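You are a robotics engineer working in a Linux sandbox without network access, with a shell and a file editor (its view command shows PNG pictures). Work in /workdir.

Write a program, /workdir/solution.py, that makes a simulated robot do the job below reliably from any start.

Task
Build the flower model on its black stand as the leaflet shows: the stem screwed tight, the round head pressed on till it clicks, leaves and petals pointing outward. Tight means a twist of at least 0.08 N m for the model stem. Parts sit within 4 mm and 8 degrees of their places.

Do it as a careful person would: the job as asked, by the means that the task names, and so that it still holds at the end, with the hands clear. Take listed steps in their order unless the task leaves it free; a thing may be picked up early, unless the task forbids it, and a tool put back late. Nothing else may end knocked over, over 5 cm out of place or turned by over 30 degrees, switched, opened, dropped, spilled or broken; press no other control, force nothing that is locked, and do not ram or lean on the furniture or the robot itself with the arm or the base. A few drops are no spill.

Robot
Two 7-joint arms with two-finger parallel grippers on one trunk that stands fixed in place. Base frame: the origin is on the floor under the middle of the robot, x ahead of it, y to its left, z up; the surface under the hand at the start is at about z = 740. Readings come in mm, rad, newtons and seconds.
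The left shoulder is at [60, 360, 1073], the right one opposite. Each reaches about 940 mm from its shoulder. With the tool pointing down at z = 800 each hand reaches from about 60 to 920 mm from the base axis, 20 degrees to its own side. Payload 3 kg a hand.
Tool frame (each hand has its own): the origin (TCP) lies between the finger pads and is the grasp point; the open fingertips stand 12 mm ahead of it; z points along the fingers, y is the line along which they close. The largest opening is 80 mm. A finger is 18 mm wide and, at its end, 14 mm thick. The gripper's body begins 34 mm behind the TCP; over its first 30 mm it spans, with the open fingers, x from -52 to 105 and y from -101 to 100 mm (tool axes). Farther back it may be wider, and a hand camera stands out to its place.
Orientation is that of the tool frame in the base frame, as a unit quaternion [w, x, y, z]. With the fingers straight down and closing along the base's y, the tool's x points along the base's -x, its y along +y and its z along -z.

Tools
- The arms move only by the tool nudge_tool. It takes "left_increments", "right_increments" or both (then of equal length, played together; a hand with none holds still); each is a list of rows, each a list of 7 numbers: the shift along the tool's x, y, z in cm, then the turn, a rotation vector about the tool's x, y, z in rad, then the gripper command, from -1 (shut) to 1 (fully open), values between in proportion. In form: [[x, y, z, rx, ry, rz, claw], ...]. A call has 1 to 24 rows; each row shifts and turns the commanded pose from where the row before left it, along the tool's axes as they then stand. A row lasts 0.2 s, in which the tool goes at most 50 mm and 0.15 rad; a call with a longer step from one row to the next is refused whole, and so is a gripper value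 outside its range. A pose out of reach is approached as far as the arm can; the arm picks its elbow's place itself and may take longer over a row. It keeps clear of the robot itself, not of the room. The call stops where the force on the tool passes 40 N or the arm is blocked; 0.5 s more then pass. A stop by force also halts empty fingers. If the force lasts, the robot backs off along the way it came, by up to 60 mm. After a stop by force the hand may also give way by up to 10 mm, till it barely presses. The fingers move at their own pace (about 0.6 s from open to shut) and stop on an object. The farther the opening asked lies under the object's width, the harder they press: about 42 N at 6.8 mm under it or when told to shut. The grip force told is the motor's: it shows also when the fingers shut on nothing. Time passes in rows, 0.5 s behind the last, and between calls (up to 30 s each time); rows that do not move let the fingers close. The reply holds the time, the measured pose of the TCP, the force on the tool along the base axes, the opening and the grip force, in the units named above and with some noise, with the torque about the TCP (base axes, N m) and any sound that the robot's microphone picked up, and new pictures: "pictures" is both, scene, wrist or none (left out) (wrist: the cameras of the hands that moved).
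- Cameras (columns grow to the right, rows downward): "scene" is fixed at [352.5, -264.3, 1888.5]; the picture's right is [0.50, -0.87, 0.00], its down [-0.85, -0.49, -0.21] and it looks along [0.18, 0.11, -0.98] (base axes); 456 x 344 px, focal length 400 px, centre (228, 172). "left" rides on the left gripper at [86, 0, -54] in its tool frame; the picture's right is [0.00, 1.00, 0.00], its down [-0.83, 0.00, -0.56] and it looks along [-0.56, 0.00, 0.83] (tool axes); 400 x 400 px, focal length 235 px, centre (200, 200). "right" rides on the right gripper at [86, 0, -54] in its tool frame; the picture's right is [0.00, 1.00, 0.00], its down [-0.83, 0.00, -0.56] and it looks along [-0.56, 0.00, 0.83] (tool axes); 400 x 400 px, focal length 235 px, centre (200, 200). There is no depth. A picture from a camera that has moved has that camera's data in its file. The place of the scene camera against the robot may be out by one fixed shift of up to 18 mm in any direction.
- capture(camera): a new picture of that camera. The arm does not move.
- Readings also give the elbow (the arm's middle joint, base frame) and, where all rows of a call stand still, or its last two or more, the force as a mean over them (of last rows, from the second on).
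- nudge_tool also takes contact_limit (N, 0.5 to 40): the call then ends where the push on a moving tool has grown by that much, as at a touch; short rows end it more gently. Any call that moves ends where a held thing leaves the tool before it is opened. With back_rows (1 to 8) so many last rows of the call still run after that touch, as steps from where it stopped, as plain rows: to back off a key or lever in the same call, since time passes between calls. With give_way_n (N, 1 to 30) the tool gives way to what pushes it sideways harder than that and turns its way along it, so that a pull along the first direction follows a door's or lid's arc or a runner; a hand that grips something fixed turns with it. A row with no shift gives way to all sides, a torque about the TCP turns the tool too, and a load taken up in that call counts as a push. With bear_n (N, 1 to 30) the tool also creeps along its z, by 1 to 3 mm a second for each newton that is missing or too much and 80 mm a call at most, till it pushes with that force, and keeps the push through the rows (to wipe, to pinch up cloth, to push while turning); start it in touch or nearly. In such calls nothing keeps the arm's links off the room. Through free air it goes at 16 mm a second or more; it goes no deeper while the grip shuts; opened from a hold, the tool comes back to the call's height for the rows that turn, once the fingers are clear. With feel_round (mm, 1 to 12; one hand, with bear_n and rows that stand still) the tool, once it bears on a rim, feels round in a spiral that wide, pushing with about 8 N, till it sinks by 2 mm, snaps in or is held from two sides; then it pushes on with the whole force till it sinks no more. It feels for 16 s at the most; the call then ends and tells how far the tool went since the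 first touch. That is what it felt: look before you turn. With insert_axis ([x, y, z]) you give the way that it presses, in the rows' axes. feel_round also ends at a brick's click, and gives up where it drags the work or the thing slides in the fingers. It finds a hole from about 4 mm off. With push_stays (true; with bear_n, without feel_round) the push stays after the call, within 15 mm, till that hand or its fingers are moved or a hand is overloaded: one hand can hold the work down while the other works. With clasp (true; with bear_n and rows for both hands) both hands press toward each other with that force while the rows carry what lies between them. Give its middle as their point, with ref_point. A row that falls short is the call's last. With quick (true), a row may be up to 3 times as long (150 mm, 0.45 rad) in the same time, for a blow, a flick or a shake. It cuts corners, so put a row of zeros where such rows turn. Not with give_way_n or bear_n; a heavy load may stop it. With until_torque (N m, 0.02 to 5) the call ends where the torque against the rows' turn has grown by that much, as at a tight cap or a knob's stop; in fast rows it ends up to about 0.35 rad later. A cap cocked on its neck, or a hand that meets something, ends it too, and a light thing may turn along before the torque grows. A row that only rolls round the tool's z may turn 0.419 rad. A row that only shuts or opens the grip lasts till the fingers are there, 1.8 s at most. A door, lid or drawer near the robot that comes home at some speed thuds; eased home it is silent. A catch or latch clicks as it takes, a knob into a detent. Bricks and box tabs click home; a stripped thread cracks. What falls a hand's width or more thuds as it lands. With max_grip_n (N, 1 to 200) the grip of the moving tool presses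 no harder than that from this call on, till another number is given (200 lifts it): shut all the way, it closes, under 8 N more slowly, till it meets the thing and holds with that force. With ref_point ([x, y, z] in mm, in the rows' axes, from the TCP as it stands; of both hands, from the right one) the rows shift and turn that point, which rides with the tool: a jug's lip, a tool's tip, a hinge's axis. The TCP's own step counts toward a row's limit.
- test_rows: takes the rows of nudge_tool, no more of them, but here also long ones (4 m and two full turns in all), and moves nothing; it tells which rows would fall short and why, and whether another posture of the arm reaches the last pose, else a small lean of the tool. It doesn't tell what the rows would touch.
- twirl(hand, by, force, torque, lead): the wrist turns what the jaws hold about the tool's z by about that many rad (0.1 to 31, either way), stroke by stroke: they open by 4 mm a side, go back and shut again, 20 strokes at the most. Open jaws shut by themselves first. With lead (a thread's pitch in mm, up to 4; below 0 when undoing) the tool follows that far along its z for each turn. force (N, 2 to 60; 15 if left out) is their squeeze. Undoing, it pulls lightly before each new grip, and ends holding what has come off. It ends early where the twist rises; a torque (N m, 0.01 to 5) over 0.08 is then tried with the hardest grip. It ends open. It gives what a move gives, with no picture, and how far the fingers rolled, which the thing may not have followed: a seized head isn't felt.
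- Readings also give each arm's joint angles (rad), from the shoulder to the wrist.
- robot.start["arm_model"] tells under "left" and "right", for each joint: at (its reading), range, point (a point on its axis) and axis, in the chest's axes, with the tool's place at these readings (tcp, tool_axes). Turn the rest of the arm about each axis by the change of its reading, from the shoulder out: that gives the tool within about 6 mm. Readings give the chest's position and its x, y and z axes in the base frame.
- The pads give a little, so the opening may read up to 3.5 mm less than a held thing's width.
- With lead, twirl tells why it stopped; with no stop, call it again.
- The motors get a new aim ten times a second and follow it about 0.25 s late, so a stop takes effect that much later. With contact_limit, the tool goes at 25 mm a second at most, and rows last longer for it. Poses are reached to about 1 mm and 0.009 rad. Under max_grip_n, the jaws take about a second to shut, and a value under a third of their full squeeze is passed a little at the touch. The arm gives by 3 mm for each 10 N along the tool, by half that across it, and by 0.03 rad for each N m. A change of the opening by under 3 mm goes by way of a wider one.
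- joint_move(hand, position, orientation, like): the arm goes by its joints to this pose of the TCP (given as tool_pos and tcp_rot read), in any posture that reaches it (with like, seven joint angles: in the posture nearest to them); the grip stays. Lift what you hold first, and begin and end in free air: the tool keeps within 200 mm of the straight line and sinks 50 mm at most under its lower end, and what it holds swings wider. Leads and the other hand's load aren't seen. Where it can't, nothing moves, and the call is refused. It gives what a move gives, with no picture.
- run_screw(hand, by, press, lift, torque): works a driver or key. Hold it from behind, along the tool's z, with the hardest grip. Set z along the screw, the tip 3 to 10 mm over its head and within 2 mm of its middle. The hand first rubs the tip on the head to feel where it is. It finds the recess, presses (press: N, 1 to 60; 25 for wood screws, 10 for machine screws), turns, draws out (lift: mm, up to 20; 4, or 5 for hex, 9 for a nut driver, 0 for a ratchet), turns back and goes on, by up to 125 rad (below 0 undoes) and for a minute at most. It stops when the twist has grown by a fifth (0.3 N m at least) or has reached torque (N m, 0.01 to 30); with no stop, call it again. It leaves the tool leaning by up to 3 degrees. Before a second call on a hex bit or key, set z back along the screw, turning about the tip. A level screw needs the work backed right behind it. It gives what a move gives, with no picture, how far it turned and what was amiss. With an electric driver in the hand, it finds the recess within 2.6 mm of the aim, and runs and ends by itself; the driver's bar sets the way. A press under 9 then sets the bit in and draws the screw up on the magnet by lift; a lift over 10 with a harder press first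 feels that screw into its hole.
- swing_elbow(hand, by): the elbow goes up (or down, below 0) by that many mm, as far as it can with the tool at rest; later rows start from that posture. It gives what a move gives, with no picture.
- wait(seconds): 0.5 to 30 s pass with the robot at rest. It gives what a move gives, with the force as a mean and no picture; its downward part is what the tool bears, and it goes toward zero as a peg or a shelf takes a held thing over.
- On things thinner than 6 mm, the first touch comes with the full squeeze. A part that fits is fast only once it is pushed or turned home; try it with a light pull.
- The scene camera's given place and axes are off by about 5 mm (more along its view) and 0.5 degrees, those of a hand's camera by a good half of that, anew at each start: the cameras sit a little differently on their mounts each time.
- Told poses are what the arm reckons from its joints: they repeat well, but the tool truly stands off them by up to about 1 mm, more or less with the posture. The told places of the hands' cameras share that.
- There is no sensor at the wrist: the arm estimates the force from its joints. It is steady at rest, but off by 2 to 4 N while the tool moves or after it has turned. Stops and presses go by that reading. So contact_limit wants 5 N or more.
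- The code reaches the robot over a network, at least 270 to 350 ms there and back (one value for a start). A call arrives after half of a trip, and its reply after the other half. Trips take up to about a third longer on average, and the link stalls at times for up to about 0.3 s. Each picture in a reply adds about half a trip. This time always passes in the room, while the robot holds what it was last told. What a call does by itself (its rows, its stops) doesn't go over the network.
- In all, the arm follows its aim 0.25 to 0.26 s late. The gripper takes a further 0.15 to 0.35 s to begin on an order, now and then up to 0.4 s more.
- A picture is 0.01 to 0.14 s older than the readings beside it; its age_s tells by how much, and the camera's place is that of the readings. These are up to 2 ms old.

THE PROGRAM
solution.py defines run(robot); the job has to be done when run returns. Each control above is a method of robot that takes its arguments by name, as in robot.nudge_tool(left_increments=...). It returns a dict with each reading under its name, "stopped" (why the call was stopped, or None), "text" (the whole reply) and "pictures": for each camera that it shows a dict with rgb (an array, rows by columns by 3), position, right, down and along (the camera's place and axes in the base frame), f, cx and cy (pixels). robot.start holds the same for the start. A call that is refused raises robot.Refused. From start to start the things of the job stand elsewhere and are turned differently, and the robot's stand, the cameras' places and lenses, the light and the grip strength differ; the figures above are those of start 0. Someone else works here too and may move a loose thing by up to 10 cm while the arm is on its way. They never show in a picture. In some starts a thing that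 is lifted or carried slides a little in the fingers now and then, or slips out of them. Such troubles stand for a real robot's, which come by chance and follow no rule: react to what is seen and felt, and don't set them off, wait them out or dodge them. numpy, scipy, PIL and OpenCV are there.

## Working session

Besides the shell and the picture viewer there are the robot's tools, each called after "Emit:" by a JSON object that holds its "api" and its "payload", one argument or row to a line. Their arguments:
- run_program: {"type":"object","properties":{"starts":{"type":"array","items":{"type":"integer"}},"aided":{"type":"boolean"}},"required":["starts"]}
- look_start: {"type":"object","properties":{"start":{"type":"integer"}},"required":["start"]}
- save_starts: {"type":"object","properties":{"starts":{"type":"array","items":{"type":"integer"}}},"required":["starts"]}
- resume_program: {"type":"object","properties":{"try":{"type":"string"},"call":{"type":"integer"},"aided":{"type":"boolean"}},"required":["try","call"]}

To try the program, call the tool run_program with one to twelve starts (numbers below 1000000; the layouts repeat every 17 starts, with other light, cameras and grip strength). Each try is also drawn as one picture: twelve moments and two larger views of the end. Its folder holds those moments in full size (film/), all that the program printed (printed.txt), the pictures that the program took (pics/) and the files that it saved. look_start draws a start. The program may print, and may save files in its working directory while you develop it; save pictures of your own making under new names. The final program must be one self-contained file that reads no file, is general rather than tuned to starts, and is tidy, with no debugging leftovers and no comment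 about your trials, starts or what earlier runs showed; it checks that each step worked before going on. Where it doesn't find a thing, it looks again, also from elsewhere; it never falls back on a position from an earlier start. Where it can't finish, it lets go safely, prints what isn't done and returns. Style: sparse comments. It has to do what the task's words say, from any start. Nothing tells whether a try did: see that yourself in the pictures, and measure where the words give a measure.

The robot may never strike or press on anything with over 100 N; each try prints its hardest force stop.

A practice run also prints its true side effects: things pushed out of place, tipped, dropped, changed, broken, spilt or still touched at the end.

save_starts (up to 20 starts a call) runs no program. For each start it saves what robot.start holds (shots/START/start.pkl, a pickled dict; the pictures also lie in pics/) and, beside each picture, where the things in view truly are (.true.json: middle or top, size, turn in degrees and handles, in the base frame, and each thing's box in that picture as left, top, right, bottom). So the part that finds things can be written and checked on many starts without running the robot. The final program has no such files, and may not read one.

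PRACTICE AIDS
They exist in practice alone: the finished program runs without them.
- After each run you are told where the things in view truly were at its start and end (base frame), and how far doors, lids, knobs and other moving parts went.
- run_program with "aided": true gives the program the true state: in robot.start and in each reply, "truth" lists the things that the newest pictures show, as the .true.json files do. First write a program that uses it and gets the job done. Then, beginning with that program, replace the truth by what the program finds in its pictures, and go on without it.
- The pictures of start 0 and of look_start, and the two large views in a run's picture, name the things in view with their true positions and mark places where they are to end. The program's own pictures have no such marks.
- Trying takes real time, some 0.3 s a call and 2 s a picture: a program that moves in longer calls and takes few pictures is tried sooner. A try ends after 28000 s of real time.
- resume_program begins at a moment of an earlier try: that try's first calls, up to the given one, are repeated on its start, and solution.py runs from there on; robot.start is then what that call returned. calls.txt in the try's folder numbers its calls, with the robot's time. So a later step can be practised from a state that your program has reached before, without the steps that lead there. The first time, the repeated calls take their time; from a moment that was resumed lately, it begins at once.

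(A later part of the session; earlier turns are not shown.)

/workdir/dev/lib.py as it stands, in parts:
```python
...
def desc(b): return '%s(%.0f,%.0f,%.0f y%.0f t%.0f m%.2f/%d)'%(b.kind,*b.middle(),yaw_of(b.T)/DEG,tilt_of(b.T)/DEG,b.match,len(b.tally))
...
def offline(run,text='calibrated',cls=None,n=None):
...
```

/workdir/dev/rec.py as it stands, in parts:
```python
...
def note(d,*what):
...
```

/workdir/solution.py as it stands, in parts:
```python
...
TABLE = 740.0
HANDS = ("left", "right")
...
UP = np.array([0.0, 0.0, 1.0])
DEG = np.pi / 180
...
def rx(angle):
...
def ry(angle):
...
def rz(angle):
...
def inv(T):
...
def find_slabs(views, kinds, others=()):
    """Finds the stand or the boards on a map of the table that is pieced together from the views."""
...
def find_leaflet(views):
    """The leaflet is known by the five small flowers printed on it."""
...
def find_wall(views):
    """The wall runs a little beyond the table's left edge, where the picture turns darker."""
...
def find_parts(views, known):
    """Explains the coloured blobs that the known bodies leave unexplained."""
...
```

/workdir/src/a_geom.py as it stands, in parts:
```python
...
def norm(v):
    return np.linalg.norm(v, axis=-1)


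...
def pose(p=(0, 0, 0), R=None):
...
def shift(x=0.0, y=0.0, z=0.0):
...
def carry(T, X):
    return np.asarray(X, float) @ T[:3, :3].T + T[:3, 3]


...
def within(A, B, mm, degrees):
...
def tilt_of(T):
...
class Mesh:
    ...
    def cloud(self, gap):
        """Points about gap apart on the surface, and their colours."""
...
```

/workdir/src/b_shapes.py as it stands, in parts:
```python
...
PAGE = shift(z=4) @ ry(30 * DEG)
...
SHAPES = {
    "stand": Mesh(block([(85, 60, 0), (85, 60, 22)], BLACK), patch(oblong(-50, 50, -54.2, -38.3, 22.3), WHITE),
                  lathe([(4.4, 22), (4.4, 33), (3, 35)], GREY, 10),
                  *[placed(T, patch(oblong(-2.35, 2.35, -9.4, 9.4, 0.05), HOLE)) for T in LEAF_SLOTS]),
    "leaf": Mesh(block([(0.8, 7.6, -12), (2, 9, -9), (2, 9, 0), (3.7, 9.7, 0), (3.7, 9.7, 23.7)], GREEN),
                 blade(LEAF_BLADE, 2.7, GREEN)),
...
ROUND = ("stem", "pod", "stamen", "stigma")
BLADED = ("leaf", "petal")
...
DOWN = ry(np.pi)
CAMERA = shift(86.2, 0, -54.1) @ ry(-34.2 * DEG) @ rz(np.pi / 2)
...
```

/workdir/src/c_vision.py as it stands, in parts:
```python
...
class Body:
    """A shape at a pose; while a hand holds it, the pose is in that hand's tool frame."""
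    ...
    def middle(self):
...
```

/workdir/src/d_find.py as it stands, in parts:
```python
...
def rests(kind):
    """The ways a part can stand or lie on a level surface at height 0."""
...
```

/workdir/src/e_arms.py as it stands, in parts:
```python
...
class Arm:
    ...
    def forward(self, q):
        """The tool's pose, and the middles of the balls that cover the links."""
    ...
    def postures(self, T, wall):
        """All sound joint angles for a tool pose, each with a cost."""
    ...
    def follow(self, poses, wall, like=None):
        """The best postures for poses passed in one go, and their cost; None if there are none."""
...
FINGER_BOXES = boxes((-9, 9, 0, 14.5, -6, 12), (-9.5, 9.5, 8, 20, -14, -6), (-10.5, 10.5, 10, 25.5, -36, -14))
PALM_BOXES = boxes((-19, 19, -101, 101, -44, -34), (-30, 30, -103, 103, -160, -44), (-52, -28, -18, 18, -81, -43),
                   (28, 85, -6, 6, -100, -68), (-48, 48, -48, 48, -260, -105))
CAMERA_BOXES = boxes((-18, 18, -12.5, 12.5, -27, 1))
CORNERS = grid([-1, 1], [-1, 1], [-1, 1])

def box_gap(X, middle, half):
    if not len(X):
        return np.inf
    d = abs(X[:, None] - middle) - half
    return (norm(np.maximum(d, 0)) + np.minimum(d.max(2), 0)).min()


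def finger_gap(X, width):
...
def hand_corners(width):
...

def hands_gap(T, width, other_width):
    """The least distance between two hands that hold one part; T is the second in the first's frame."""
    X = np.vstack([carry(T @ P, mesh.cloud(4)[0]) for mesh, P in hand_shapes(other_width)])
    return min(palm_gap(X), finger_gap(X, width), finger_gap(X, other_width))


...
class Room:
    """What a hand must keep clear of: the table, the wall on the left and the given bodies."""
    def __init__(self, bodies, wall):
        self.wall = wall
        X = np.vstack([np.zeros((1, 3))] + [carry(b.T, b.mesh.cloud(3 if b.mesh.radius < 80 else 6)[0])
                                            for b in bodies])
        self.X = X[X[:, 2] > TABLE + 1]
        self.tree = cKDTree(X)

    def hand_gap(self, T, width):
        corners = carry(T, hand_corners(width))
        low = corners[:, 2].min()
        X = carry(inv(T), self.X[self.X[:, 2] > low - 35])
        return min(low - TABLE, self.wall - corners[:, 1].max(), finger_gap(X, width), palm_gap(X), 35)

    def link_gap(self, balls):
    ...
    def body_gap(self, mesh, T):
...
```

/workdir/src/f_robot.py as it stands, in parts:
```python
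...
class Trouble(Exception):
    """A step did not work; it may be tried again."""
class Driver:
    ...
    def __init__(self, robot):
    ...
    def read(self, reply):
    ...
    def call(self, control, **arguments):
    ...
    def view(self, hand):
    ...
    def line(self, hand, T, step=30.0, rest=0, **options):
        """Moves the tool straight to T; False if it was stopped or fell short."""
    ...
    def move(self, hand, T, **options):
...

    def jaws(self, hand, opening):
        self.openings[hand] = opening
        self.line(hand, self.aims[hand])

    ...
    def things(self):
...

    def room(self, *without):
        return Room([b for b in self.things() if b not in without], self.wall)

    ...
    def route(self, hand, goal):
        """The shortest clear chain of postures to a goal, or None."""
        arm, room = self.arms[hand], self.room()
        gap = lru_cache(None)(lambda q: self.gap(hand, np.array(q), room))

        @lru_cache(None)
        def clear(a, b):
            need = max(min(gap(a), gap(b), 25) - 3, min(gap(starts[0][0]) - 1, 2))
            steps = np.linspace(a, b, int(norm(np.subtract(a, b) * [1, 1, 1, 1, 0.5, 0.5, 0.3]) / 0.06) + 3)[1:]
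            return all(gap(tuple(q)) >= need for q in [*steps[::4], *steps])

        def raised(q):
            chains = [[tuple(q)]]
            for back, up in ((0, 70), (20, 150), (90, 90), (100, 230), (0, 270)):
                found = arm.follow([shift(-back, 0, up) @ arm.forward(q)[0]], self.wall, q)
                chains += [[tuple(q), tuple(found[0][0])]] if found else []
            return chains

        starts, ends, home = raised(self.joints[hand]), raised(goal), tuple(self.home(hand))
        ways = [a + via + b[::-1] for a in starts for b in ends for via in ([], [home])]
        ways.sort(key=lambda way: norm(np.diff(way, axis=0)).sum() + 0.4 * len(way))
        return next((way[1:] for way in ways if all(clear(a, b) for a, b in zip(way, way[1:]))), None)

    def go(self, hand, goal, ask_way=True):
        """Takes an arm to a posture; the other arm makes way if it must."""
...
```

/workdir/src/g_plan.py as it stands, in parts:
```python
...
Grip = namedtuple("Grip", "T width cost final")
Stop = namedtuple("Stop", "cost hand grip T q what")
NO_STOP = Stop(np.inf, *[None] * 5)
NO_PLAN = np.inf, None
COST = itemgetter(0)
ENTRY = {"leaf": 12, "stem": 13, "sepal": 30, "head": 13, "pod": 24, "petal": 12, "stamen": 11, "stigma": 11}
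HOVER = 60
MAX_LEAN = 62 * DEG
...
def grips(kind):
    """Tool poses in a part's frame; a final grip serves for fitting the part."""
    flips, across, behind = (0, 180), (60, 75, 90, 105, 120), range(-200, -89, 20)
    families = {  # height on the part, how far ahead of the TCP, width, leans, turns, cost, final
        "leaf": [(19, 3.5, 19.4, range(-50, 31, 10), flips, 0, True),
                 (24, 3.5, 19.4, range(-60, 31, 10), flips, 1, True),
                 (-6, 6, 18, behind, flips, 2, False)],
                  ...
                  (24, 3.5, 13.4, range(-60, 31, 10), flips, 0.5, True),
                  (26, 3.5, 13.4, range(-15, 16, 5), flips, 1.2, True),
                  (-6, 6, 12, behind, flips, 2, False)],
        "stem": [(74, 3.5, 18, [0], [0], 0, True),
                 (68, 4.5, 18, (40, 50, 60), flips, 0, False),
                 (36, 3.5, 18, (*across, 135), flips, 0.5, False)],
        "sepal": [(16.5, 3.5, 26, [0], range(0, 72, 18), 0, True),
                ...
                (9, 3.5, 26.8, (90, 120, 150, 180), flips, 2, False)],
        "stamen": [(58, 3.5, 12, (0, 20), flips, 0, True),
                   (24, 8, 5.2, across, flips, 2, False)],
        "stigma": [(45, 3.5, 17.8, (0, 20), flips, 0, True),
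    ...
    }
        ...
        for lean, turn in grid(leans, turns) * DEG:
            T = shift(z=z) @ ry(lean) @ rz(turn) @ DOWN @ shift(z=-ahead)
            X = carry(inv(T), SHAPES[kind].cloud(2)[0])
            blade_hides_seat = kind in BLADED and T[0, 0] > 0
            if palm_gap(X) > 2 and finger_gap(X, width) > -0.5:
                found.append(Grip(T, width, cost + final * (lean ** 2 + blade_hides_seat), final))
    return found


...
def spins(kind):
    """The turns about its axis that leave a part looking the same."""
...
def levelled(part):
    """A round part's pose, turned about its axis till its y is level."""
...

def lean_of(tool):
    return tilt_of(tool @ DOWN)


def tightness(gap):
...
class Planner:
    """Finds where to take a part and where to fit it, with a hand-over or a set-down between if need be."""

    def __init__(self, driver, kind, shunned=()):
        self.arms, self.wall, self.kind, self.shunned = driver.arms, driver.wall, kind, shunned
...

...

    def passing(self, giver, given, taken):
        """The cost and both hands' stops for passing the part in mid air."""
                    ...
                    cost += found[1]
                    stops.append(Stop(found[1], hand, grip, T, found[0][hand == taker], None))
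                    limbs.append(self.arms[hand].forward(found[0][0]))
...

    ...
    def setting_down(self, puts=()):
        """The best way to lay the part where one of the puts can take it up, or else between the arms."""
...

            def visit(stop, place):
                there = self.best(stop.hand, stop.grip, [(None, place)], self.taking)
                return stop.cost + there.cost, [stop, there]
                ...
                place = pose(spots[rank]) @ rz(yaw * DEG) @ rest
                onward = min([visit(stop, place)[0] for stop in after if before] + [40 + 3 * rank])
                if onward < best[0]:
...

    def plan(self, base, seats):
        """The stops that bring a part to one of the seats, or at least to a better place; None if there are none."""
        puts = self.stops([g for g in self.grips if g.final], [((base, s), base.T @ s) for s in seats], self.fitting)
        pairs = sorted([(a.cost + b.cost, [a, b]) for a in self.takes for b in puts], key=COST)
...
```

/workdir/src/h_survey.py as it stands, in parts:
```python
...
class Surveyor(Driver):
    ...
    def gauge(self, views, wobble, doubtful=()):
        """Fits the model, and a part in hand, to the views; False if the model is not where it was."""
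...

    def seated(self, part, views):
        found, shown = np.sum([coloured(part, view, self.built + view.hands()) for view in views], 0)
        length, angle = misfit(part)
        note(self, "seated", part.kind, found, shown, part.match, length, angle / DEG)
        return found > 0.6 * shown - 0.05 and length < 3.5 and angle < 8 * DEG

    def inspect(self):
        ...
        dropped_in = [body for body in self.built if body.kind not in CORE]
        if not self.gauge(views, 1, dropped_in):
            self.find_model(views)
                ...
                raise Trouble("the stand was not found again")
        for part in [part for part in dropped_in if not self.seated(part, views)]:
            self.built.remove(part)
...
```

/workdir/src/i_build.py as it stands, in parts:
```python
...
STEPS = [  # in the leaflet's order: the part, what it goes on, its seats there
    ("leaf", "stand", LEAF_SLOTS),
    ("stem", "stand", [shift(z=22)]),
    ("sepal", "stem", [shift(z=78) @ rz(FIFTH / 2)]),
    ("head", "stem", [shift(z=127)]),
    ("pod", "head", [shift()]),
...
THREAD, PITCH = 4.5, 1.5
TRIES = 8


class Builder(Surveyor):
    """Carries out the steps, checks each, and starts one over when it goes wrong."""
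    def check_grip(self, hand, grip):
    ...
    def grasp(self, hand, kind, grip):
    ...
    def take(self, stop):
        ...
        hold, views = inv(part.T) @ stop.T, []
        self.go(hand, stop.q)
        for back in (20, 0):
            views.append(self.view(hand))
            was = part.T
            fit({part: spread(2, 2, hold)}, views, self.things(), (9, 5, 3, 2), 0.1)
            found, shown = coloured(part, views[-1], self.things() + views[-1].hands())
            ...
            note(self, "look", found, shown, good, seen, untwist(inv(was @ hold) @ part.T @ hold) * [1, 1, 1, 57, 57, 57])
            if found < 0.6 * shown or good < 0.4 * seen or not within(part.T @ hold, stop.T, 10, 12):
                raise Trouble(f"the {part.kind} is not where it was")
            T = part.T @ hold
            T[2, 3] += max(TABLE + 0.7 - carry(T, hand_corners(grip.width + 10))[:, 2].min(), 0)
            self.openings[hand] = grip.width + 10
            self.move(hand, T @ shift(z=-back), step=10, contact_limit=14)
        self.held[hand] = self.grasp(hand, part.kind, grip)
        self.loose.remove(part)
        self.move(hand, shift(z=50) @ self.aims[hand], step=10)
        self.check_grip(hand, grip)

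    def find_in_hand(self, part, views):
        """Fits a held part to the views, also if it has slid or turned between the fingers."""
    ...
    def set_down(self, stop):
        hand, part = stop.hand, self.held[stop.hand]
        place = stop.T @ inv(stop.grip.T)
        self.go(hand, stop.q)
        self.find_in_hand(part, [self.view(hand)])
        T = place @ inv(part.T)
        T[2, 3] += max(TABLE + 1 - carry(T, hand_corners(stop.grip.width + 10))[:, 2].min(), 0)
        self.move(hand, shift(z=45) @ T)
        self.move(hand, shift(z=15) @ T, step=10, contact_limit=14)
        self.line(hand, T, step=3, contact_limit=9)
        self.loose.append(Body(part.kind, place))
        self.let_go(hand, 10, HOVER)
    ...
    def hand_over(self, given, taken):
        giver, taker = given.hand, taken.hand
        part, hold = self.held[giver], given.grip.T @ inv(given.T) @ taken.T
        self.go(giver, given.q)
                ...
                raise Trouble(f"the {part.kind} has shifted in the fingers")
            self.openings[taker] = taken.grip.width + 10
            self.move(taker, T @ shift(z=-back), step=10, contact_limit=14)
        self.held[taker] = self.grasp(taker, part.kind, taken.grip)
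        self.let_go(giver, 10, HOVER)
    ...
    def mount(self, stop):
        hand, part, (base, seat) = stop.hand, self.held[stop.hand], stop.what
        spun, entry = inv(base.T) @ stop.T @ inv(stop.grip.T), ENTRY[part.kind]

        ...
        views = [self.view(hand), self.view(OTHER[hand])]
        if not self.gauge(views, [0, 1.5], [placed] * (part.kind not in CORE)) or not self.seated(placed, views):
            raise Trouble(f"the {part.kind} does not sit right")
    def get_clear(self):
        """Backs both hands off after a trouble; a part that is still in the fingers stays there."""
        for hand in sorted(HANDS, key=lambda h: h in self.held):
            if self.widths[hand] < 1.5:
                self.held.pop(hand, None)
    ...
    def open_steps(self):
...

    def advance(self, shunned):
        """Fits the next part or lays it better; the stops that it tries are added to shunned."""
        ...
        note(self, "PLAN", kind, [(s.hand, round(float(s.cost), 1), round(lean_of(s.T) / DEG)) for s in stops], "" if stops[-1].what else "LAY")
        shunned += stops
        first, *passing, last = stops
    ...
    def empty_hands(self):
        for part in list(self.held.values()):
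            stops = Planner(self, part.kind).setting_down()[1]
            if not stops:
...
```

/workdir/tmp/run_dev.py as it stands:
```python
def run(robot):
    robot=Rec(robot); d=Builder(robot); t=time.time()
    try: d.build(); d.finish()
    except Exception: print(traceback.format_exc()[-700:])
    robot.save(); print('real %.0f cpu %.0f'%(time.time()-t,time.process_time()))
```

```bash
cd /workdir && python - <<'EOF'
p='src/f_robot.py'; s=open(p).read()
s=s.replace('''        def clear(a, b):
            need = max(min(gap(a), gap(b), 25) - 3, min(gap(starts[0][0]) - 1, 2))''','''        def clear(a, b, margin):
            need = max(min(gap(a) - 3, gap(b) - 3, margin), min(gap(starts[0][0]) - 1, 2))''')
s=s.replace('''        return next((way[1:] for way in ways if all(clear(a, b) for a, b in zip(way, way[1:]))), None)''',
'''        return next((way[1:] for margin in (22, 8) for way in ways
                     if all(clear(a, b, margin) for a, b in zip(way, way[1:]))), None)''')
s=s.replace('''    def jaws(self, hand, opening):
        self.openings[hand] = opening
        self.line(hand, self.aims[hand])''','''    def jaws(self, hand, opening, force=200):
        self.openings[hand] = opening
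        self.line(hand, self.aims[hand], max_grip_n=force)''')
s=s.replace('''    def room(self, *without):
        return Room([b for b in self.things() if b not in without], self.wall)''','''    def room(self):
        return Room(self.things(), self.wall)''')
open(p,'w').write(s)

p='src/g_plan.py'; s=open(p).read()
s=s.replace('''Stop = namedtuple("Stop", "cost hand grip T q what")
NO_STOP = Stop(np.inf, *[None] * 5)''','''Stop = namedtuple("Stop", "cost hand grip T place opening what q", defaults=[None] * 7)
NO_STOP = Stop(np.inf)''')
s=s.replace('''                  (26, 3.5, 13.4, range(-15, 16, 5), flips, 1.2, True),
''','''                  (26, 3.5, 13.4, range(-15, 11, 5), flips, 1.2, True),
                  (28, 3.5, 13.4, range(-20, 11, 5), flips, 3, True),
''')
s=s.replace('''                 (68, 4.5, 18, (40, 50, 60), flips, 0, False),
                 (36, 3.5, 18, (*across, 135), flips, 0.5, False)],''','''                 (68, 4.5, 18, (40, 50, 60, 90), flips, 0, False),
                 (30, 3.5, 18, (*across, 135), flips, 0.5, False),
                 (7, 3.5, 27.6, (90, 115, 140), flips, 2, False)],''')
s=s.replace('''(58, 3.5, 12, (0, 20), flips, 0, True),''','''(58, 3.5, 12, (0, 20, 35, 50), flips, 0, True),''')
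a=s.index('    def __init__(self, driver'); b=s.index('    def passing(')
s=s[:a]+'''    def __init__(self, driver, parts, shunned=(), to_come=()):
        self.arms, self.wall, self.kind, self.shunned = driver.arms, driver.wall, parts[0].kind, shunned
        bodies = driver.things() + list(to_come)
        self.room_without = lru_cache(None)(lambda part: Room([b for b in bodies if b is not part], self.wall))
        self.room = self.room_without(None)
        if parts[0].hand:
            self.grips = grips(self.kind) + [parts[0].grip]
            self.takes = [Stop(0, parts[0].hand, parts[0].grip, driver.tools[parts[0].hand])]
        else:
            self.grips = grips(self.kind)
            self.takes = self.stops(self.grips, [(part, levelled(part), *skew) for part in parts for skew in skews(part)],
                                    self.taking)

    def stops(self, among, places, price):
        found = [self.best(hand, grip, places, price) for grip in among for hand in HANDS]
        return [stop for stop in found if stop is not NO_STOP]

    def best(self, hand, grip, places, price):
        """The cheapest stop over the part's spins and the places (what, pose, the hand's yaw and roll off the grip)."""
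        options, best = [], NO_STOP
        for what, place, yaw, roll in places:
            askew = pose(place[:3, 3]) @ rz(yaw) @ pose(-place[:3, 3]) @ place
            for S in spins(self.kind):
                T = pose((place @ S @ grip.T)[:3, 3], askew @ S @ grip.T @ rx(roll))
                if lean_of(T) < MAX_LEAN:
                    failures = sum(s.hand == hand and within(s.T, T, 12, 25) for s in self.shunned)
                    cost = grip.cost / 2 + lean_of(T) ** 2 + 7 * abs(yaw) + 16 * abs(roll) + 1.5 * failures
                    options.append(Stop(cost, hand, grip, T, place @ S, grip.width + 10 + 25 * abs(yaw), what))
        for stop in sorted(options, key=COST):
            if stop.cost >= best.cost - 0.02:
                break
            if stop.cost + self.arms[hand].postures(stop.T, self.wall)[1].min(initial=np.inf) < best.cost:
                gap, path = price(stop)
                found = stop.cost + tightness(gap) < best.cost and self.arms[hand].follow(path, self.wall)
                if found and self.room.link_gap(self.arms[hand].forward(found[0][1])[1]) > 5:
                    best = min(best, stop._replace(cost=stop.cost + tightness(gap) + found[1], q=found[0][0]), key=COST)
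        return best

    def taking(self, stop):
        """The least gap and the path for taking a part up or setting it down."""
        room, mesh, T = self.room_without(stop.what), SHAPES[self.kind], stop.T
        X = carry(inv(T) @ stop.place, mesh.cloud(3)[0])
        gaps = [room.hand_gap(T, stop.opening)]
        if gaps[0] > 0:
            gaps += [room.hand_gap(T @ shift(z=-d), stop.opening) for d in (20, HOVER)]
            gaps += [2 * finger_gap(X + d * UP, stop.opening) for d in (0, 12, 24, 36)]
            gaps += [room.hand_gap(shift(z=d) @ T, stop.grip.width) for d in (25, 50)]
            gaps += [room.body_gap(mesh, shift(z=d) @ T @ inv(stop.grip.T)) - 2 for d in (25, 50)]
        return min(gaps), [T @ shift(z=-HOVER), T, shift(z=50) @ T]

    def fitting(self, stop):
        path = [shift(z=ENTRY[self.kind] + 45) @ stop.T, stop.T, stop.T @ shift(z=-45)]
        return min(self.room.hand_gap(T, stop.grip.width + 7) for T in path + [shift(z=20) @ stop.T]), path

'''+s[b:]
s=s.replace("stops.append(Stop(found[1], hand, grip, T, found[0][hand == taker], None))","stops.append(Stop(found[1], hand, grip, T, H, grip.width + 10, q=found[0][hand == taker]))")
s=s.replace("[(None, place)], self.taking)","[(None, place, 0, 0)], self.taking)")
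s=s.replace("+ [40 + 3 * rank])","+ [40 + 3 * rank + 3 * tilt_of(rest)])")
s=s.replace('''    def plan(self, base, seats):
        """The stops that bring a part to one of the seats, or at least to a better place; None if there are none."""
        puts = self.stops([g for g in self.grips if g.final], [((base, s), base.T @ s) for s in seats], self.fitting)''',
'''    def plan(self, base, seat):
        """The stops that bring a part to its seat, or at least to a better place; None if there are none."""
        puts = self.stops([g for g in self.grips if g.final], [((base, seat), base.T @ seat, 0, 0)], self.fitting)''')
s=s.replace('''def lean_of(tool):
    return tilt_of(tool @ DOWN)''','''def skews(part):
    """Yaws and rolls by which the hand may be off its grip: a lying part turns as the fingers close."""
    if tilt_of(part.T) < 12 * DEG or part.kind in ("sepal", "head"):
        return [(0, 0)]
    return [(0, 0), (-0.5, 0), (0.5, 0)] + [(0, -0.2), (0, 0.2)] * (part.kind in BLADED)


def lean_of(tool):
    return np.pi - tilt_of(tool)''')
open(p,'w').write(s)

p='src/h_survey.py'; s=open(p).read()
s=s.replace('''    def seated(self, part, views):
''','''    def seated(self, part, views, mm, degrees):
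''')
s=s.replace("return found > 0.6 * shown - 0.05 and length < 3.5 and angle < 8 * DEG","return found > 0.3 * shown - 0.05 and (part.match > 0.4 or part.seen < 30) and length < mm and angle < degrees * DEG")
s=s.replace("if not self.seated(part, views)]:","if not self.seated(part, views, 4.5, 10)]:")
s=s.replace("self.gauge(views, 1, dropped_in)","self.gauge(views, 1.5, dropped_in)")
open(p,'w').write(s)

p='src/i_build.py'; s=open(p).read()
s=s.replace("if found < 0.6 * shown or good < 0.4 * seen or","if found < 0.2 * shown or good < 0.4 * seen or")
s=s.replace('''            T = part.T @ hold
            T[2, 3] += max(TABLE + 0.7 - carry(T, hand_corners(grip.width + 10))[:, 2].min(), 0)
            self.openings[hand] = grip.width + 10
            self.move(hand, T @ shift(z=-back), step=10, contact_limit=14)
        self.held[hand] = self.grasp(hand, part.kind, grip)
        self.loose.remove(part)
        self.move(hand, shift(z=50) @ self.aims[hand], step=10)
''','''            self.openings[hand] = stop.opening
            self.move(hand, above_table(part.T @ hold, stop.opening) @ shift(z=-back), step=10, contact_limit=14)
        self.jaws(hand, 0, 8)
        self.move(hand, shift(z=6) @ self.aims[hand], step=3)
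        self.held[hand] = self.grasp(hand, part.kind, grip)
        self.loose.remove(part)
        self.move(hand, shift(z=44) @ self.aims[hand], step=10)
''')
s=s.replace('''class Builder(''','''def above_table(tool, opening):
    return shift(z=max(TABLE + 0.7 - carry(tool, hand_corners(opening))[:, 2].min(), 0)) @ tool


class Builder(''')
s=s.replace('''        place = stop.T @ inv(stop.grip.T)
        self.go(hand, stop.q)
        self.find_in_hand(part, [self.view(hand)])
        T = place @ inv(part.T)
        T[2, 3] += max(TABLE + 1 - carry(T, hand_corners(stop.grip.width + 10))[:, 2].min(), 0)
''','''        self.go(hand, stop.q)
        self.check_grip(hand, part.grip)
        self.find_in_hand(part, [self.view(hand)])
        T = above_table(stop.place @ inv(part.T), stop.opening)
''')
s=s.replace("self.loose.append(Body(part.kind, place))","self.loose.append(Body(part.kind, stop.place))")
s=s.replace("given.grip.T @ inv(given.T) @ taken.T","inv(taken.place) @ taken.T")
s=s.replace("self.openings[taker] = taken.grip.width + 10","self.openings[taker] = taken.opening")
s=s.replace('''        self.held[taker] = self.grasp(''','''        self.jaws(taker, 0, 8)
        self.held[taker] = self.grasp(''')
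s=s.replace("inv(base.T) @ stop.T @ inv(stop.grip.T), ENTRY","inv(base.T) @ stop.place, ENTRY")
s=s.replace("not self.seated(placed, views):","not self.seated(placed, views, 3.5, 8):")
s=s.replace('''        for hand in sorted(HANDS, key=lambda h: h in self.held):
''','''        self.call("wait", seconds=1)
        for hand in sorted(HANDS, key=lambda h: h in self.held):
''')
a=s.index('    def advance('); b=s.index('        shunned += stops')
s=s[:a]+'''    def model_before(self, kind):
        """The model's parts as they will stand when the last part of a kind is fetched."""
        bodies = self.built[:1]
        for step, on, seats in STEPS:
            if step != kind or len(seats) > 1:
                bodies += [Body(step, base.T @ seat) for base in bodies if base.kind == on for seat in seats]
            if step == kind:
                return bodies[1:]

    def clear_away(self, part, shunned):
        """Stops that take a part to a bare place where the growing model leaves it in reach."""
        planner = Planner(self, [part], shunned, self.model_before(part.kind))
        planner.takes = Planner(self, [part], shunned).takes
        return planner.setting_down()[1]

    def gets_boxed_in(self, part):
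        now, later = [min(map(COST, Planner(self, [part], (), to_come).takes), default=np.inf)
                      for to_come in ((), self.model_before(part.kind))]
        return later > now + 5

    def choose(self, shunned):
        """The stops for the next move: making room if that is needed, or else fitting a part."""
        kind, on, seats = self.open_steps()[0]
        base = next(body for body in self.built if body.kind == on)
        seat = max(seats, key=lambda s: min(norm((base.T @ s)[:3, 3] - arm.shoulder) for arm in self.arms.values()))
        parts = list(self.held.values()) or [part for part in self.loose if part.kind == kind]
        if not parts:
            raise Trouble(f"no {kind} was found")
        if parts[0].kind != kind:
            return Planner(self, parts, shunned).setting_down()[1]
        for part in [] if self.held else self.loose:
            if norm((part.middle() - base.T[:3, 3])[:2]) < 240 and self.gets_boxed_in(part):
                if stops := part.kind == kind and Planner(self, [part], shunned).plan(base, seat) or self.clear_away(part, shunned):
                    return stops
        if stops := Planner(self, parts, shunned).plan(base, seat):
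            return stops
        crowded = [part.middle() for part in parts] + [base.middle()]
        for part in [] if self.held else sorted(self.loose, key=lambda b: norm(b.middle() - crowded).min()):
            if part.kind != "stamen" and norm(part.middle() - crowded).min() < 170 and (stops := self.clear_away(part, shunned)):
                return stops
        return None

    def advance(self, shunned):
        """Fits the next part or lays one better; the stops that it tries are added to shunned."""
        stops = self.choose(shunned)
        if not stops:
            raise Trouble(f"the hands find no way to fit the {self.open_steps()[0][0]}")
        note(self, "PLAN", (stops[0].what or self.held[stops[0].hand]).kind, [(s.hand, round(float(s.cost), 1), round(lean_of(s.T) / DEG)) for s in stops], "" if stops[-1].what else "LAY")
'''+s[b:]
s=s.replace("Planner(self, part.kind).setting_down()[1]","Planner(self, [part]).setting_down()[1]")
s=s.replace("TRIES = 8","TRIES = 10")
open(p,'w').write(s)
EOF
cat > dev/dry.py <<'EOF'
import sys; sys.path.insert(0,'dev')
from lib import *
def dry(d,name,full=False):
    out=[]; n=0; t0=time.time()
    while d.open_steps():
        kind,on,seats=d.open_steps()[0]; base=next(b for b in d.built if b.kind==on)
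        t=time.time(); st=d.choose([]); n+=1; seat=seats[0]
        if not st or n>6: out.append('%s NO PLAN %s'%(kind,[desc(b)[:-9] for b in d.loose if b.kind==kind]))
        else:
            if full or len(st)>2 or not st[-1].what or max(map(COST,st))>3: out.append('%s %s%s'%(st[0].what.kind[:4],','.join('%s%.1f/%d'%(s.hand[0],s.cost,lean_of(s.T)/DEG) for s in st),'' if st[-1].what else ' LAY'))
            d.loose.remove(st[0].what)
            if not st[-1].what: d.loose.append(Body(st[0].what.kind,st[-1].place)); continue
            seat=st[-1].what[1]
        b=Body(kind,base.T@seat@ry(2.5*DEG*(kind in BLADED))); b.base,b.seat=base,seat; d.built.append(b); n=0
    print(name,'%.0fs'%(time.time()-t0),' | '.join(out),flush=True)
if __name__=='__main__':
    for r in sys.argv[1:]: dry(offline(r,cls=Builder),r)
EOF
(python dev/dry.py 009_start34 009_start35 009_start36 & python dev/dry.py 009_start38 009_start41 007_start20; wait); python - <<'EOF'
import sys; sys.path.insert(0,'dev')
from lib import *
for k in ENTRY: print(k,[(r[2,:3].round(2).tolist()) for r in rests(k)])
EOF
```

```text
009_start38 83s peta l3.7/11,l0.2/1 LAY | stig l3.7/27,l2.9/57
009_start41 165s peta r0.3/2,r0.5/1 LAY | leaf l3.7/13,l0.7/20
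009_start34 310s peta r0.9/27,r0.3/28 LAY | sepa r1.1/0,r1.1/0 LAY | peta r0.3/16,r0.5/18 LAY | stem NO PLAN ['stem(803,-310,750 y-167 t93'] | peta l4.3/29,l0.5/0
009_start35 212s stem r1.0/3,r0.2/45,l0.3/44,l0.0/0 | peta l0.3/2,l0.3/1 LAY | peta l0.8/12,l0.9/11 LAY | peta l5.9/48,l2.4/9 | stig r3.4/28,r2.8/58
007_start20 281s stig r3.9/28,r2.7/58
Still running in the background as job /tmp/bash_jobs.1000/df30f82b165d (pid 2931).
```

```bash
cd /workdir && kill -- -$(cat /tmp/bash_jobs.1000/df30f82b165d/pid); cat > tmp/a.py <<'EOF'
import sys; sys.path.insert(0,'dev')
from lib import *
for k in ENTRY: print(k,[(r[2,:3].round(2).tolist()) for r in rests(k)])
d=offline('009_start34',cls=Builder); part=[b for b in d.loose if b.kind=='stem'][0]
print(part.T[:3,2:].T, carry(d.fixtures[0].T@PAGE,[(0,-210,0),(0,210,0),(0,-210,297)]))
P=Planner(d,[part])
for g in grips('stem'):
    o=[]
    for yaw in (0,-.5,.5):
      for S in (np.eye(4),rz(np.pi)):
        place=levelled(part); T=pose((place @ S @ g.T)[:3, 3], rz(yaw)@place @ S @ g.T)
        if lean_of(T)<MAX_LEAN:
            st=Stop(0,'right',g,T,place@S,g.width+10+25*abs(yaw),part); gap,path=P.taking(st)
            f=d.arms['right'].follow(path,d.wall)
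            o.append('%.1f g%.1f %s'%(yaw,gap,f and '%.1f l%.0f'%(f[1],P.room.link_gap(d.arms['right'].forward(f[0][1])[1]))))
    print(round(lean_of(g.T)/DEG),g.T[2,3].round(),o)
import cProfile,pstats
pr=cProfile.Profile(); pr.enable(); d.choose([]); pr.disable(); pstats.Stats(pr).sort_stats('cumtime').print_stats(16)
EOF
python tmp/a.py | cut -c1-170 | grep -v '^$'
```

```text
leaf [[-0.0, 0.0, 1.0], [0.34, 0.0, -0.94], [-0.38, -0.66, 0.65], [-0.38, 0.66, 0.65], [-0.46, 0.0, 0.89], [0.26, -0.96, 0.12], [0.26, 0.96, 0.12]]
stem [[-0.0, 0.0, 1.0], [-1.0, 0.0, -0.07], [-0.0, 0.0, -1.0]]
sepal [[-0.0, 0.0, 1.0], [-0.0, 0.0, -1.0], [-1.0, 0.0, 0.0]]
head [[-0.0, 0.0, 1.0], [-0.57, 0.0, -0.82], [-0.0, 0.0, -1.0], [-1.0, 0.0, 0.03]]
pod [[-0.0, 0.0, 1.0], [-1.0, 0.0, 0.0], [-0.0, 0.0, -1.0]]
petal [[-0.0, 0.0, 1.0], [0.53, 0.0, -0.85], [-0.62, 0.0, 0.79], [-0.55, 0.45, 0.7], [-0.55, -0.45, 0.7], [-0.04, 0.93, 0.36], [-0.04, -0.93, 0.36], [0.27, 0.96, 0.11], [
stamen [[-0.0, 0.0, 1.0], [-1.0, 0.0, 0.02], [-0.0, 0.0, -1.0]]
stigma [[-0.0, 0.0, 1.0], [-1.0, 0.0, 0.07], [-0.0, 0.0, -1.0]]
[[   0.59   -0.8    -0.06]
 [ 770.9  -266.73  753.25]] [[ 839.05 -354.81  744.05]
 [ 858.92   64.72  744.08]
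 [ 987.37 -361.86 1001.27]]
0 78.0 []
40 71.0 ['0.0 g-37.5 None', '-0.5 g-37.5 None', '0.5 g-37.5 None']
40 71.0 ['0.0 g-29.2 None', '-0.5 g-14.5 None', '0.5 g-29.5 None']
50 71.0 ['0.0 g-29.9 None', '-0.5 g-21.9 2.9 l34', '0.5 g-39.0 None']
50 71.0 ['0.0 g-29.9 None', '-0.5 g-21.9 3.1 l34', '0.5 g-39.0 None']
60 70.0 ['0.0 g-29.9 None', '-0.5 g-29.2 0.6 l32', '0.5 g-28.8 None']
60 70.0 ['0.0 g-29.9 None', '-0.5 g-29.2 0.7 l32', '0.5 g-28.8 None']
90 68.0 ['0.0 g-20.0 0.1 l41', '-0.5 g-26.6 0.0 l44', '0.5 g-5.0 0.1 l39']
90 68.0 ['0.0 g-20.0 0.1 l41', '-0.5 g-26.6 0.1 l44', '0.5 g-1.9 0.1 l39']
60 32.0 ['0.0 g-22.1 None', '-0.5 g-20.3 0.1 l44', '0.5 g-12.2 None']
60 32.0 ['0.0 g-22.1 None', '-0.5 g-20.3 0.2 l44', '0.5 g-12.2 None']
75 31.0 ['0.0 g-13.4 0.3 l40', '-0.5 g-16.2 0.1 l56', '0.5 g-5.1 None']
75 31.0 ['0.0 g-13.4 0.3 l40', '-0.5 g-16.2 0.1 l56', '0.5 g-1.2 None']
90 30.0 ['0.0 g-6.0 0.0 l62', '-0.5 g-12.1 0.0 l65', '0.5 g-11.0 0.1 l60']
90 30.0 ['0.0 g-6.0 0.1 l62', '-0.5 g-12.1 0.1 l65', '0.5 g-1.4 0.0 l60']
105 29.0 ['0.0 g-0.1 0.0 l66', '-0.5 g-10.0 0.0 l66', '0.5 g-1.4 0.1 l66']
105 29.0 ['0.0 g-0.1 0.1 l66', '-0.5 g-10.0 0.2 l66', '0.5 g-1.4 0.1 l66']
120 28.0 ['0.0 g-0.1 0.1 l36', '-0.5 g-9.8 0.1 l60', '0.5 g-0.1 0.2 l17']
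120 28.0 ['0.0 g-0.1 0.3 l36', '-0.5 g-9.8 1.3 l60', '0.5 g-3.1 0.2 l17']
135 28.0 ['0.0 g-0.8 0.3 l14', '-0.5 g-11.6 0.2 l55', '0.5 g-3.8 1.1 l10']
135 28.0 ['0.0 g-15.1 2.1 l5', '-0.5 g-15.1 3.2 l55', '0.5 g-15.1 2.4 l-16']
90 7.0 ['0.0 g-5.1 0.0 l70', '-0.5 g-4.1 0.0 l70', '0.5 g-3.2 0.1 l70']
90 7.0 ['0.0 g-5.1 0.1 l70', '-0.5 g-4.1 0.1 l70', '0.5 g-3.2 0.0 l70']
115 6.0 ['0.0 g-4.5 0.1 l49', '-0.5 g-3.7 0.1 l69', '0.5 g-2.3 0.1 l28']
115 6.0 ['0.0 g-4.5 0.2 l50', '-0.5 g-3.7 1.0 l69', '0.5 g-2.3 0.1 l28']
140 4.0 ['0.0 g-4.6 0.4 l15', '-0.5 g-5.4 0.2 l64', '0.5 g-6.9 0.8 l20']
140 4.0 ['0.0 g-22.8 3.4 l11', '-0.5 g-22.8 4.3 l47', '0.5 g-22.8 2.5 l33']
         2861822 function calls in 16.043 seconds
   Ordered by: cumulative time
   List reduced from 226 to 16 due to restriction <16>
   ncalls  tottime  percall  cumtime  percall filename:lineno(function)
        1    0.000    0.000   16.045   16.045 src/i_build.py:293(choose)
     1004    0.104    0.000   15.880    0.016 src/g_plan.py:102(best)
        8    0.000    0.000   14.967    1.871 src/g_plan.py:85(__init__)
        8    0.005    0.001   14.826    1.853 src/g_plan.py:98(stops)
     1838    0.082    0.000   13.123    0.007 src/g_plan.py:123(taking)
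        3    0.000    0.000   12.521    4.174 src/i_build.py:288(gets_boxed_in)
     5930    1.569    0.000   10.064    0.002 src/e_arms.py:138(hand_gap)
   120682    5.545    0.000    5.545    0.000 {method 'reduce' of 'numpy.ufunc' objects}
    22096    1.103    0.000    4.884    0.000 src/e_arms.py:88(box_gap)
     6004    0.406    0.000    4.334    0.001 src/e_arms.py:100(palm_gap)
    10088    0.217    0.000    3.852    0.000 src/e_arms.py:95(finger_gap)
        1    0.000    0.000    3.524    3.524 src/i_build.py:282(clear_away)
    44079    0.038    0.000    3.499    0.000 src/a_geom.py:24(norm)
    26689    0.013    0.000    2.508    0.000 {method 'max' of 'numpy.ndarray' objects}
```

```bash
cd /workdir && python - <<'EOF'
p='src/e_arms.py'; s=open(p).read()
a=s.index('def box_gap('); b=s.index('def hands_gap(')
s=s[:a]+'''def box_gap(x, y, z, middle, half):
    """The least distance of points from boxes; below 0 inside them."""
    if not len(x):
        return np.inf
    dx, dy, dz = [abs(v - middle[:, i, None]) - half[:, i, None] for i, v in enumerate((x, y, z))]
    deepest = np.maximum(np.maximum(dx, dy), dz).min()
    return deepest if deepest < 0 else np.sqrt(sum(np.maximum(d, 0) ** 2 for d in (dx, dy, dz)).min())


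def finger_gap(X, width):
    x, y, z = X[(abs(X[:, 0]) < 45) & (abs(X[:, 1]) < 100) & (abs(X[:, 2] + 12) < 60)].T
    return box_gap(x, abs(y) - width / 2, z, *FINGER_BOXES)


def palm_gap(X):
    X = X[(abs(X[:, 0] - 25) < 115) & (abs(X[:, 1]) < 140) & (X[:, 2] < 2)]
    return min(box_gap(*X.T, *PALM_BOXES), box_gap(*carry(inv(CAMERA), X).T, *CAMERA_BOXES))


@lru_cache(256)
def hand_corners(width):
    finger, palm, camera = [(middle[:, None] + half[:, None] * CORNERS).reshape(-1, 3)
                            for middle, half in (FINGER_BOXES, PALM_BOXES, CAMERA_BOXES)]
    finger = finger + [0, width / 2, 0]
    return np.vstack([finger, finger * [1, -1, 1], palm, carry(CAMERA, camera)])


'''+s[b:]
s=s.replace('''        self.X = X[X[:, 2] > TABLE + 1]
        self.tree = cKDTree(X)
''','''        self.tree = cKDTree(X)
        self.X = X[np.argsort(-X[:, 2])][:np.sum(X[:, 2] > TABLE + 1)]
        self.depths = -self.X[:, 2]
''')
s=s.replace("X = carry(inv(T), self.X[self.X[:, 2] > low - 35])","X = carry(inv(T), self.X[:np.searchsorted(self.depths, 35 - low)])")
open(p,'w').write(s)
p='src/a_geom.py'; s=open(p).read()
s=s.replace('''    return np.linalg.norm(v, axis=-1)''','''    return np.sqrt(np.einsum("...i,...i", v, v))''')
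s=s.replace('''    return np.asarray(X, float) @ T[:3, :3].T + T[:3, 3]''','''    return (T[:3, :3] @ np.reshape(X, (-1, 3)).T + T[:3, 3:]).T.reshape(np.shape(X))''')
open(p,'w').write(s)

p='src/g_plan.py'; s=open(p).read()
s=s.replace('''                 (68, 4.5, 18, (40, 50, 60, 90), flips, 0, False),
                 (30, 3.5, 18, (*across, 135), flips, 0.5, False),
                 (7, 3.5, 27.6, (90, 115, 140), flips, 2, False)],''','''                 (66, 5.5, 18, (45, 57, 90), flips, 0, False),
                 (48, 4.5, 18, (57, 75, 95, 115, 135), flips, 0.5, False),
                 (30, 3.5, 18, (*across, 135), flips, 0.5, False),
                 (7, 3.5, 27.6, (95, 125), flips, 2, False)],''')
s=s.replace("(24, 8, 5.2, across, flips, 2, False)","(24, 8, 5.2, across, flips, 2, False)")
s=s.replace('''            T = shift(z=z) @ ry(lean) @ rz(turn) @ DOWN @ shift(z=-ahead)
''','''            sine, cosine = abs(np.sin(lean)), abs(np.cos(lean))
            # across a lying part, the fingers' corners reach equally far past its axis at any lean
            back = 12 - (12 - ahead - 9 * cosine) / sine if kind in ROUND and not final and sine > 0.6 else ahead
            T = shift(z=z) @ ry(lean) @ rz(turn) @ DOWN @ shift(z=-back)
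''')
s=s.replace('''blade_hides_seat), final))
    return found
''','''blade_hides_seat), final))
    return sorted(found, key=lambda grip: grip.cost)
''')
s=s.replace('''    def __init__(self, driver, parts, shunned=(), to_come=()):
        self.arms, self.wall, self.kind, self.shunned = driver.arms, driver.wall, parts[0].kind, shunned
''','''    def __init__(self, driver, parts, shunned=(), to_come=(), slack=7):
        self.arms, self.wall, self.kind = driver.arms, driver.wall, parts[0].kind
        self.shunned, self.slack = shunned, slack
''')
s=s.replace('''        found = [self.best(hand, grip, places, price) for grip in among for hand in HANDS]
        return [stop for stop in found if stop is not NO_STOP]

    def best(self, hand, grip, places, price):''','''        """The best stop for each hand and grip, unless it costs far more than another."""
        found = [NO_STOP]
        for grip in among:
            for hand in HANDS:
                found.append(self.best(hand, grip, places, price, min(map(COST, found)) + self.slack))
        return [stop for stop in found if stop.hand]

    def best(self, hand, grip, places, price, limit=np.inf):''')
s=s.replace("options, best = [], NO_STOP","options, best = [], Stop(limit)")
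s=s.replace('''        if gaps[0] > 0:
            gaps += [room.hand_gap(T @ shift(z=-d), stop.opening) for d in (20, HOVER)]
            gaps += [2 * finger_gap(X + d * UP, stop.opening) for d in (0, 12, 24, 36)]
''','''        if gaps[0] > 0:
            gaps += [2 * finger_gap(X + d * UP, stop.opening) for d in (0, 12, 24, 36)]
        if min(gaps) > 0:
            gaps += [room.hand_gap(T @ shift(z=-d), stop.opening) for d in (20, HOVER)]
''')
open(p,'w').write(s)
p='src/i_build.py'; s=open(p).read()
s=s.replace("Planner(self, [part], (), to_come).takes","Planner(self, [part], (), to_come, 0).takes")
open(p,'w').write(s)
EOF
export OMP_NUM_THREADS=1 OPENBLAS_NUM_THREADS=1; (timeout 500 python dev/dry.py 009_start34 009_start35 & timeout 500 python dev/dry.py 009_start36 009_start41; wait)
```

```text
009_start36 15s peta r1.5/22,r1.0/21 LAY | leaf l4.1/28,l0.3/0 | peta r1.8/22,r3.1/14 | peta l0.1/7,l0.2/18 LAY | peta r1.4/48,r4.2/9 | peta l0.2/7,l0.2/8 LAY | stig r3.3/27,r2.9/58
009_start34 35s peta r0.9/27,r0.3/28 LAY | stem r1.0/26,r0.5/59,l1.0/60,l0.0/0 | peta l4.3/29,l0.5/0
009_start41 25s peta r0.3/2,r0.5/1 LAY | leaf l3.7/13,l0.7/20
009_start35 32s stem r1.6/48,r0.7/45 LAY | peta l0.3/2,l0.3/1 LAY | peta l0.8/12,l0.9/11 LAY | peta l5.9/48,l2.4/9 | stig r3.4/28,r2.8/58
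```

```bash
cd /workdir && (cat src/*.py dev/rec.py tmp/run_dev.py) > solution.py && cat > tmp/a.py <<'EOF'
import sys; sys.path.insert(0,'dev')
from lib import *
d=offline('009_start35',cls=Builder); V=[v for i,v in d.V.items() if 0<i<24]; t=time.time()
print([desc(b) for b in find_leaflet(V)+find_slabs(V,['stand'])],find_wall(V),len(find_parts(V,d.fixtures+d.built)),time.time()-t)
EOF
python tmp/a.py
```

```text
['leaflet(963,-159,872 y2 t0 m0.76/11)', 'stand(578,-82,758 y-68 t0 m0.98/9)'] 541.0 17 8.491064310073853
```

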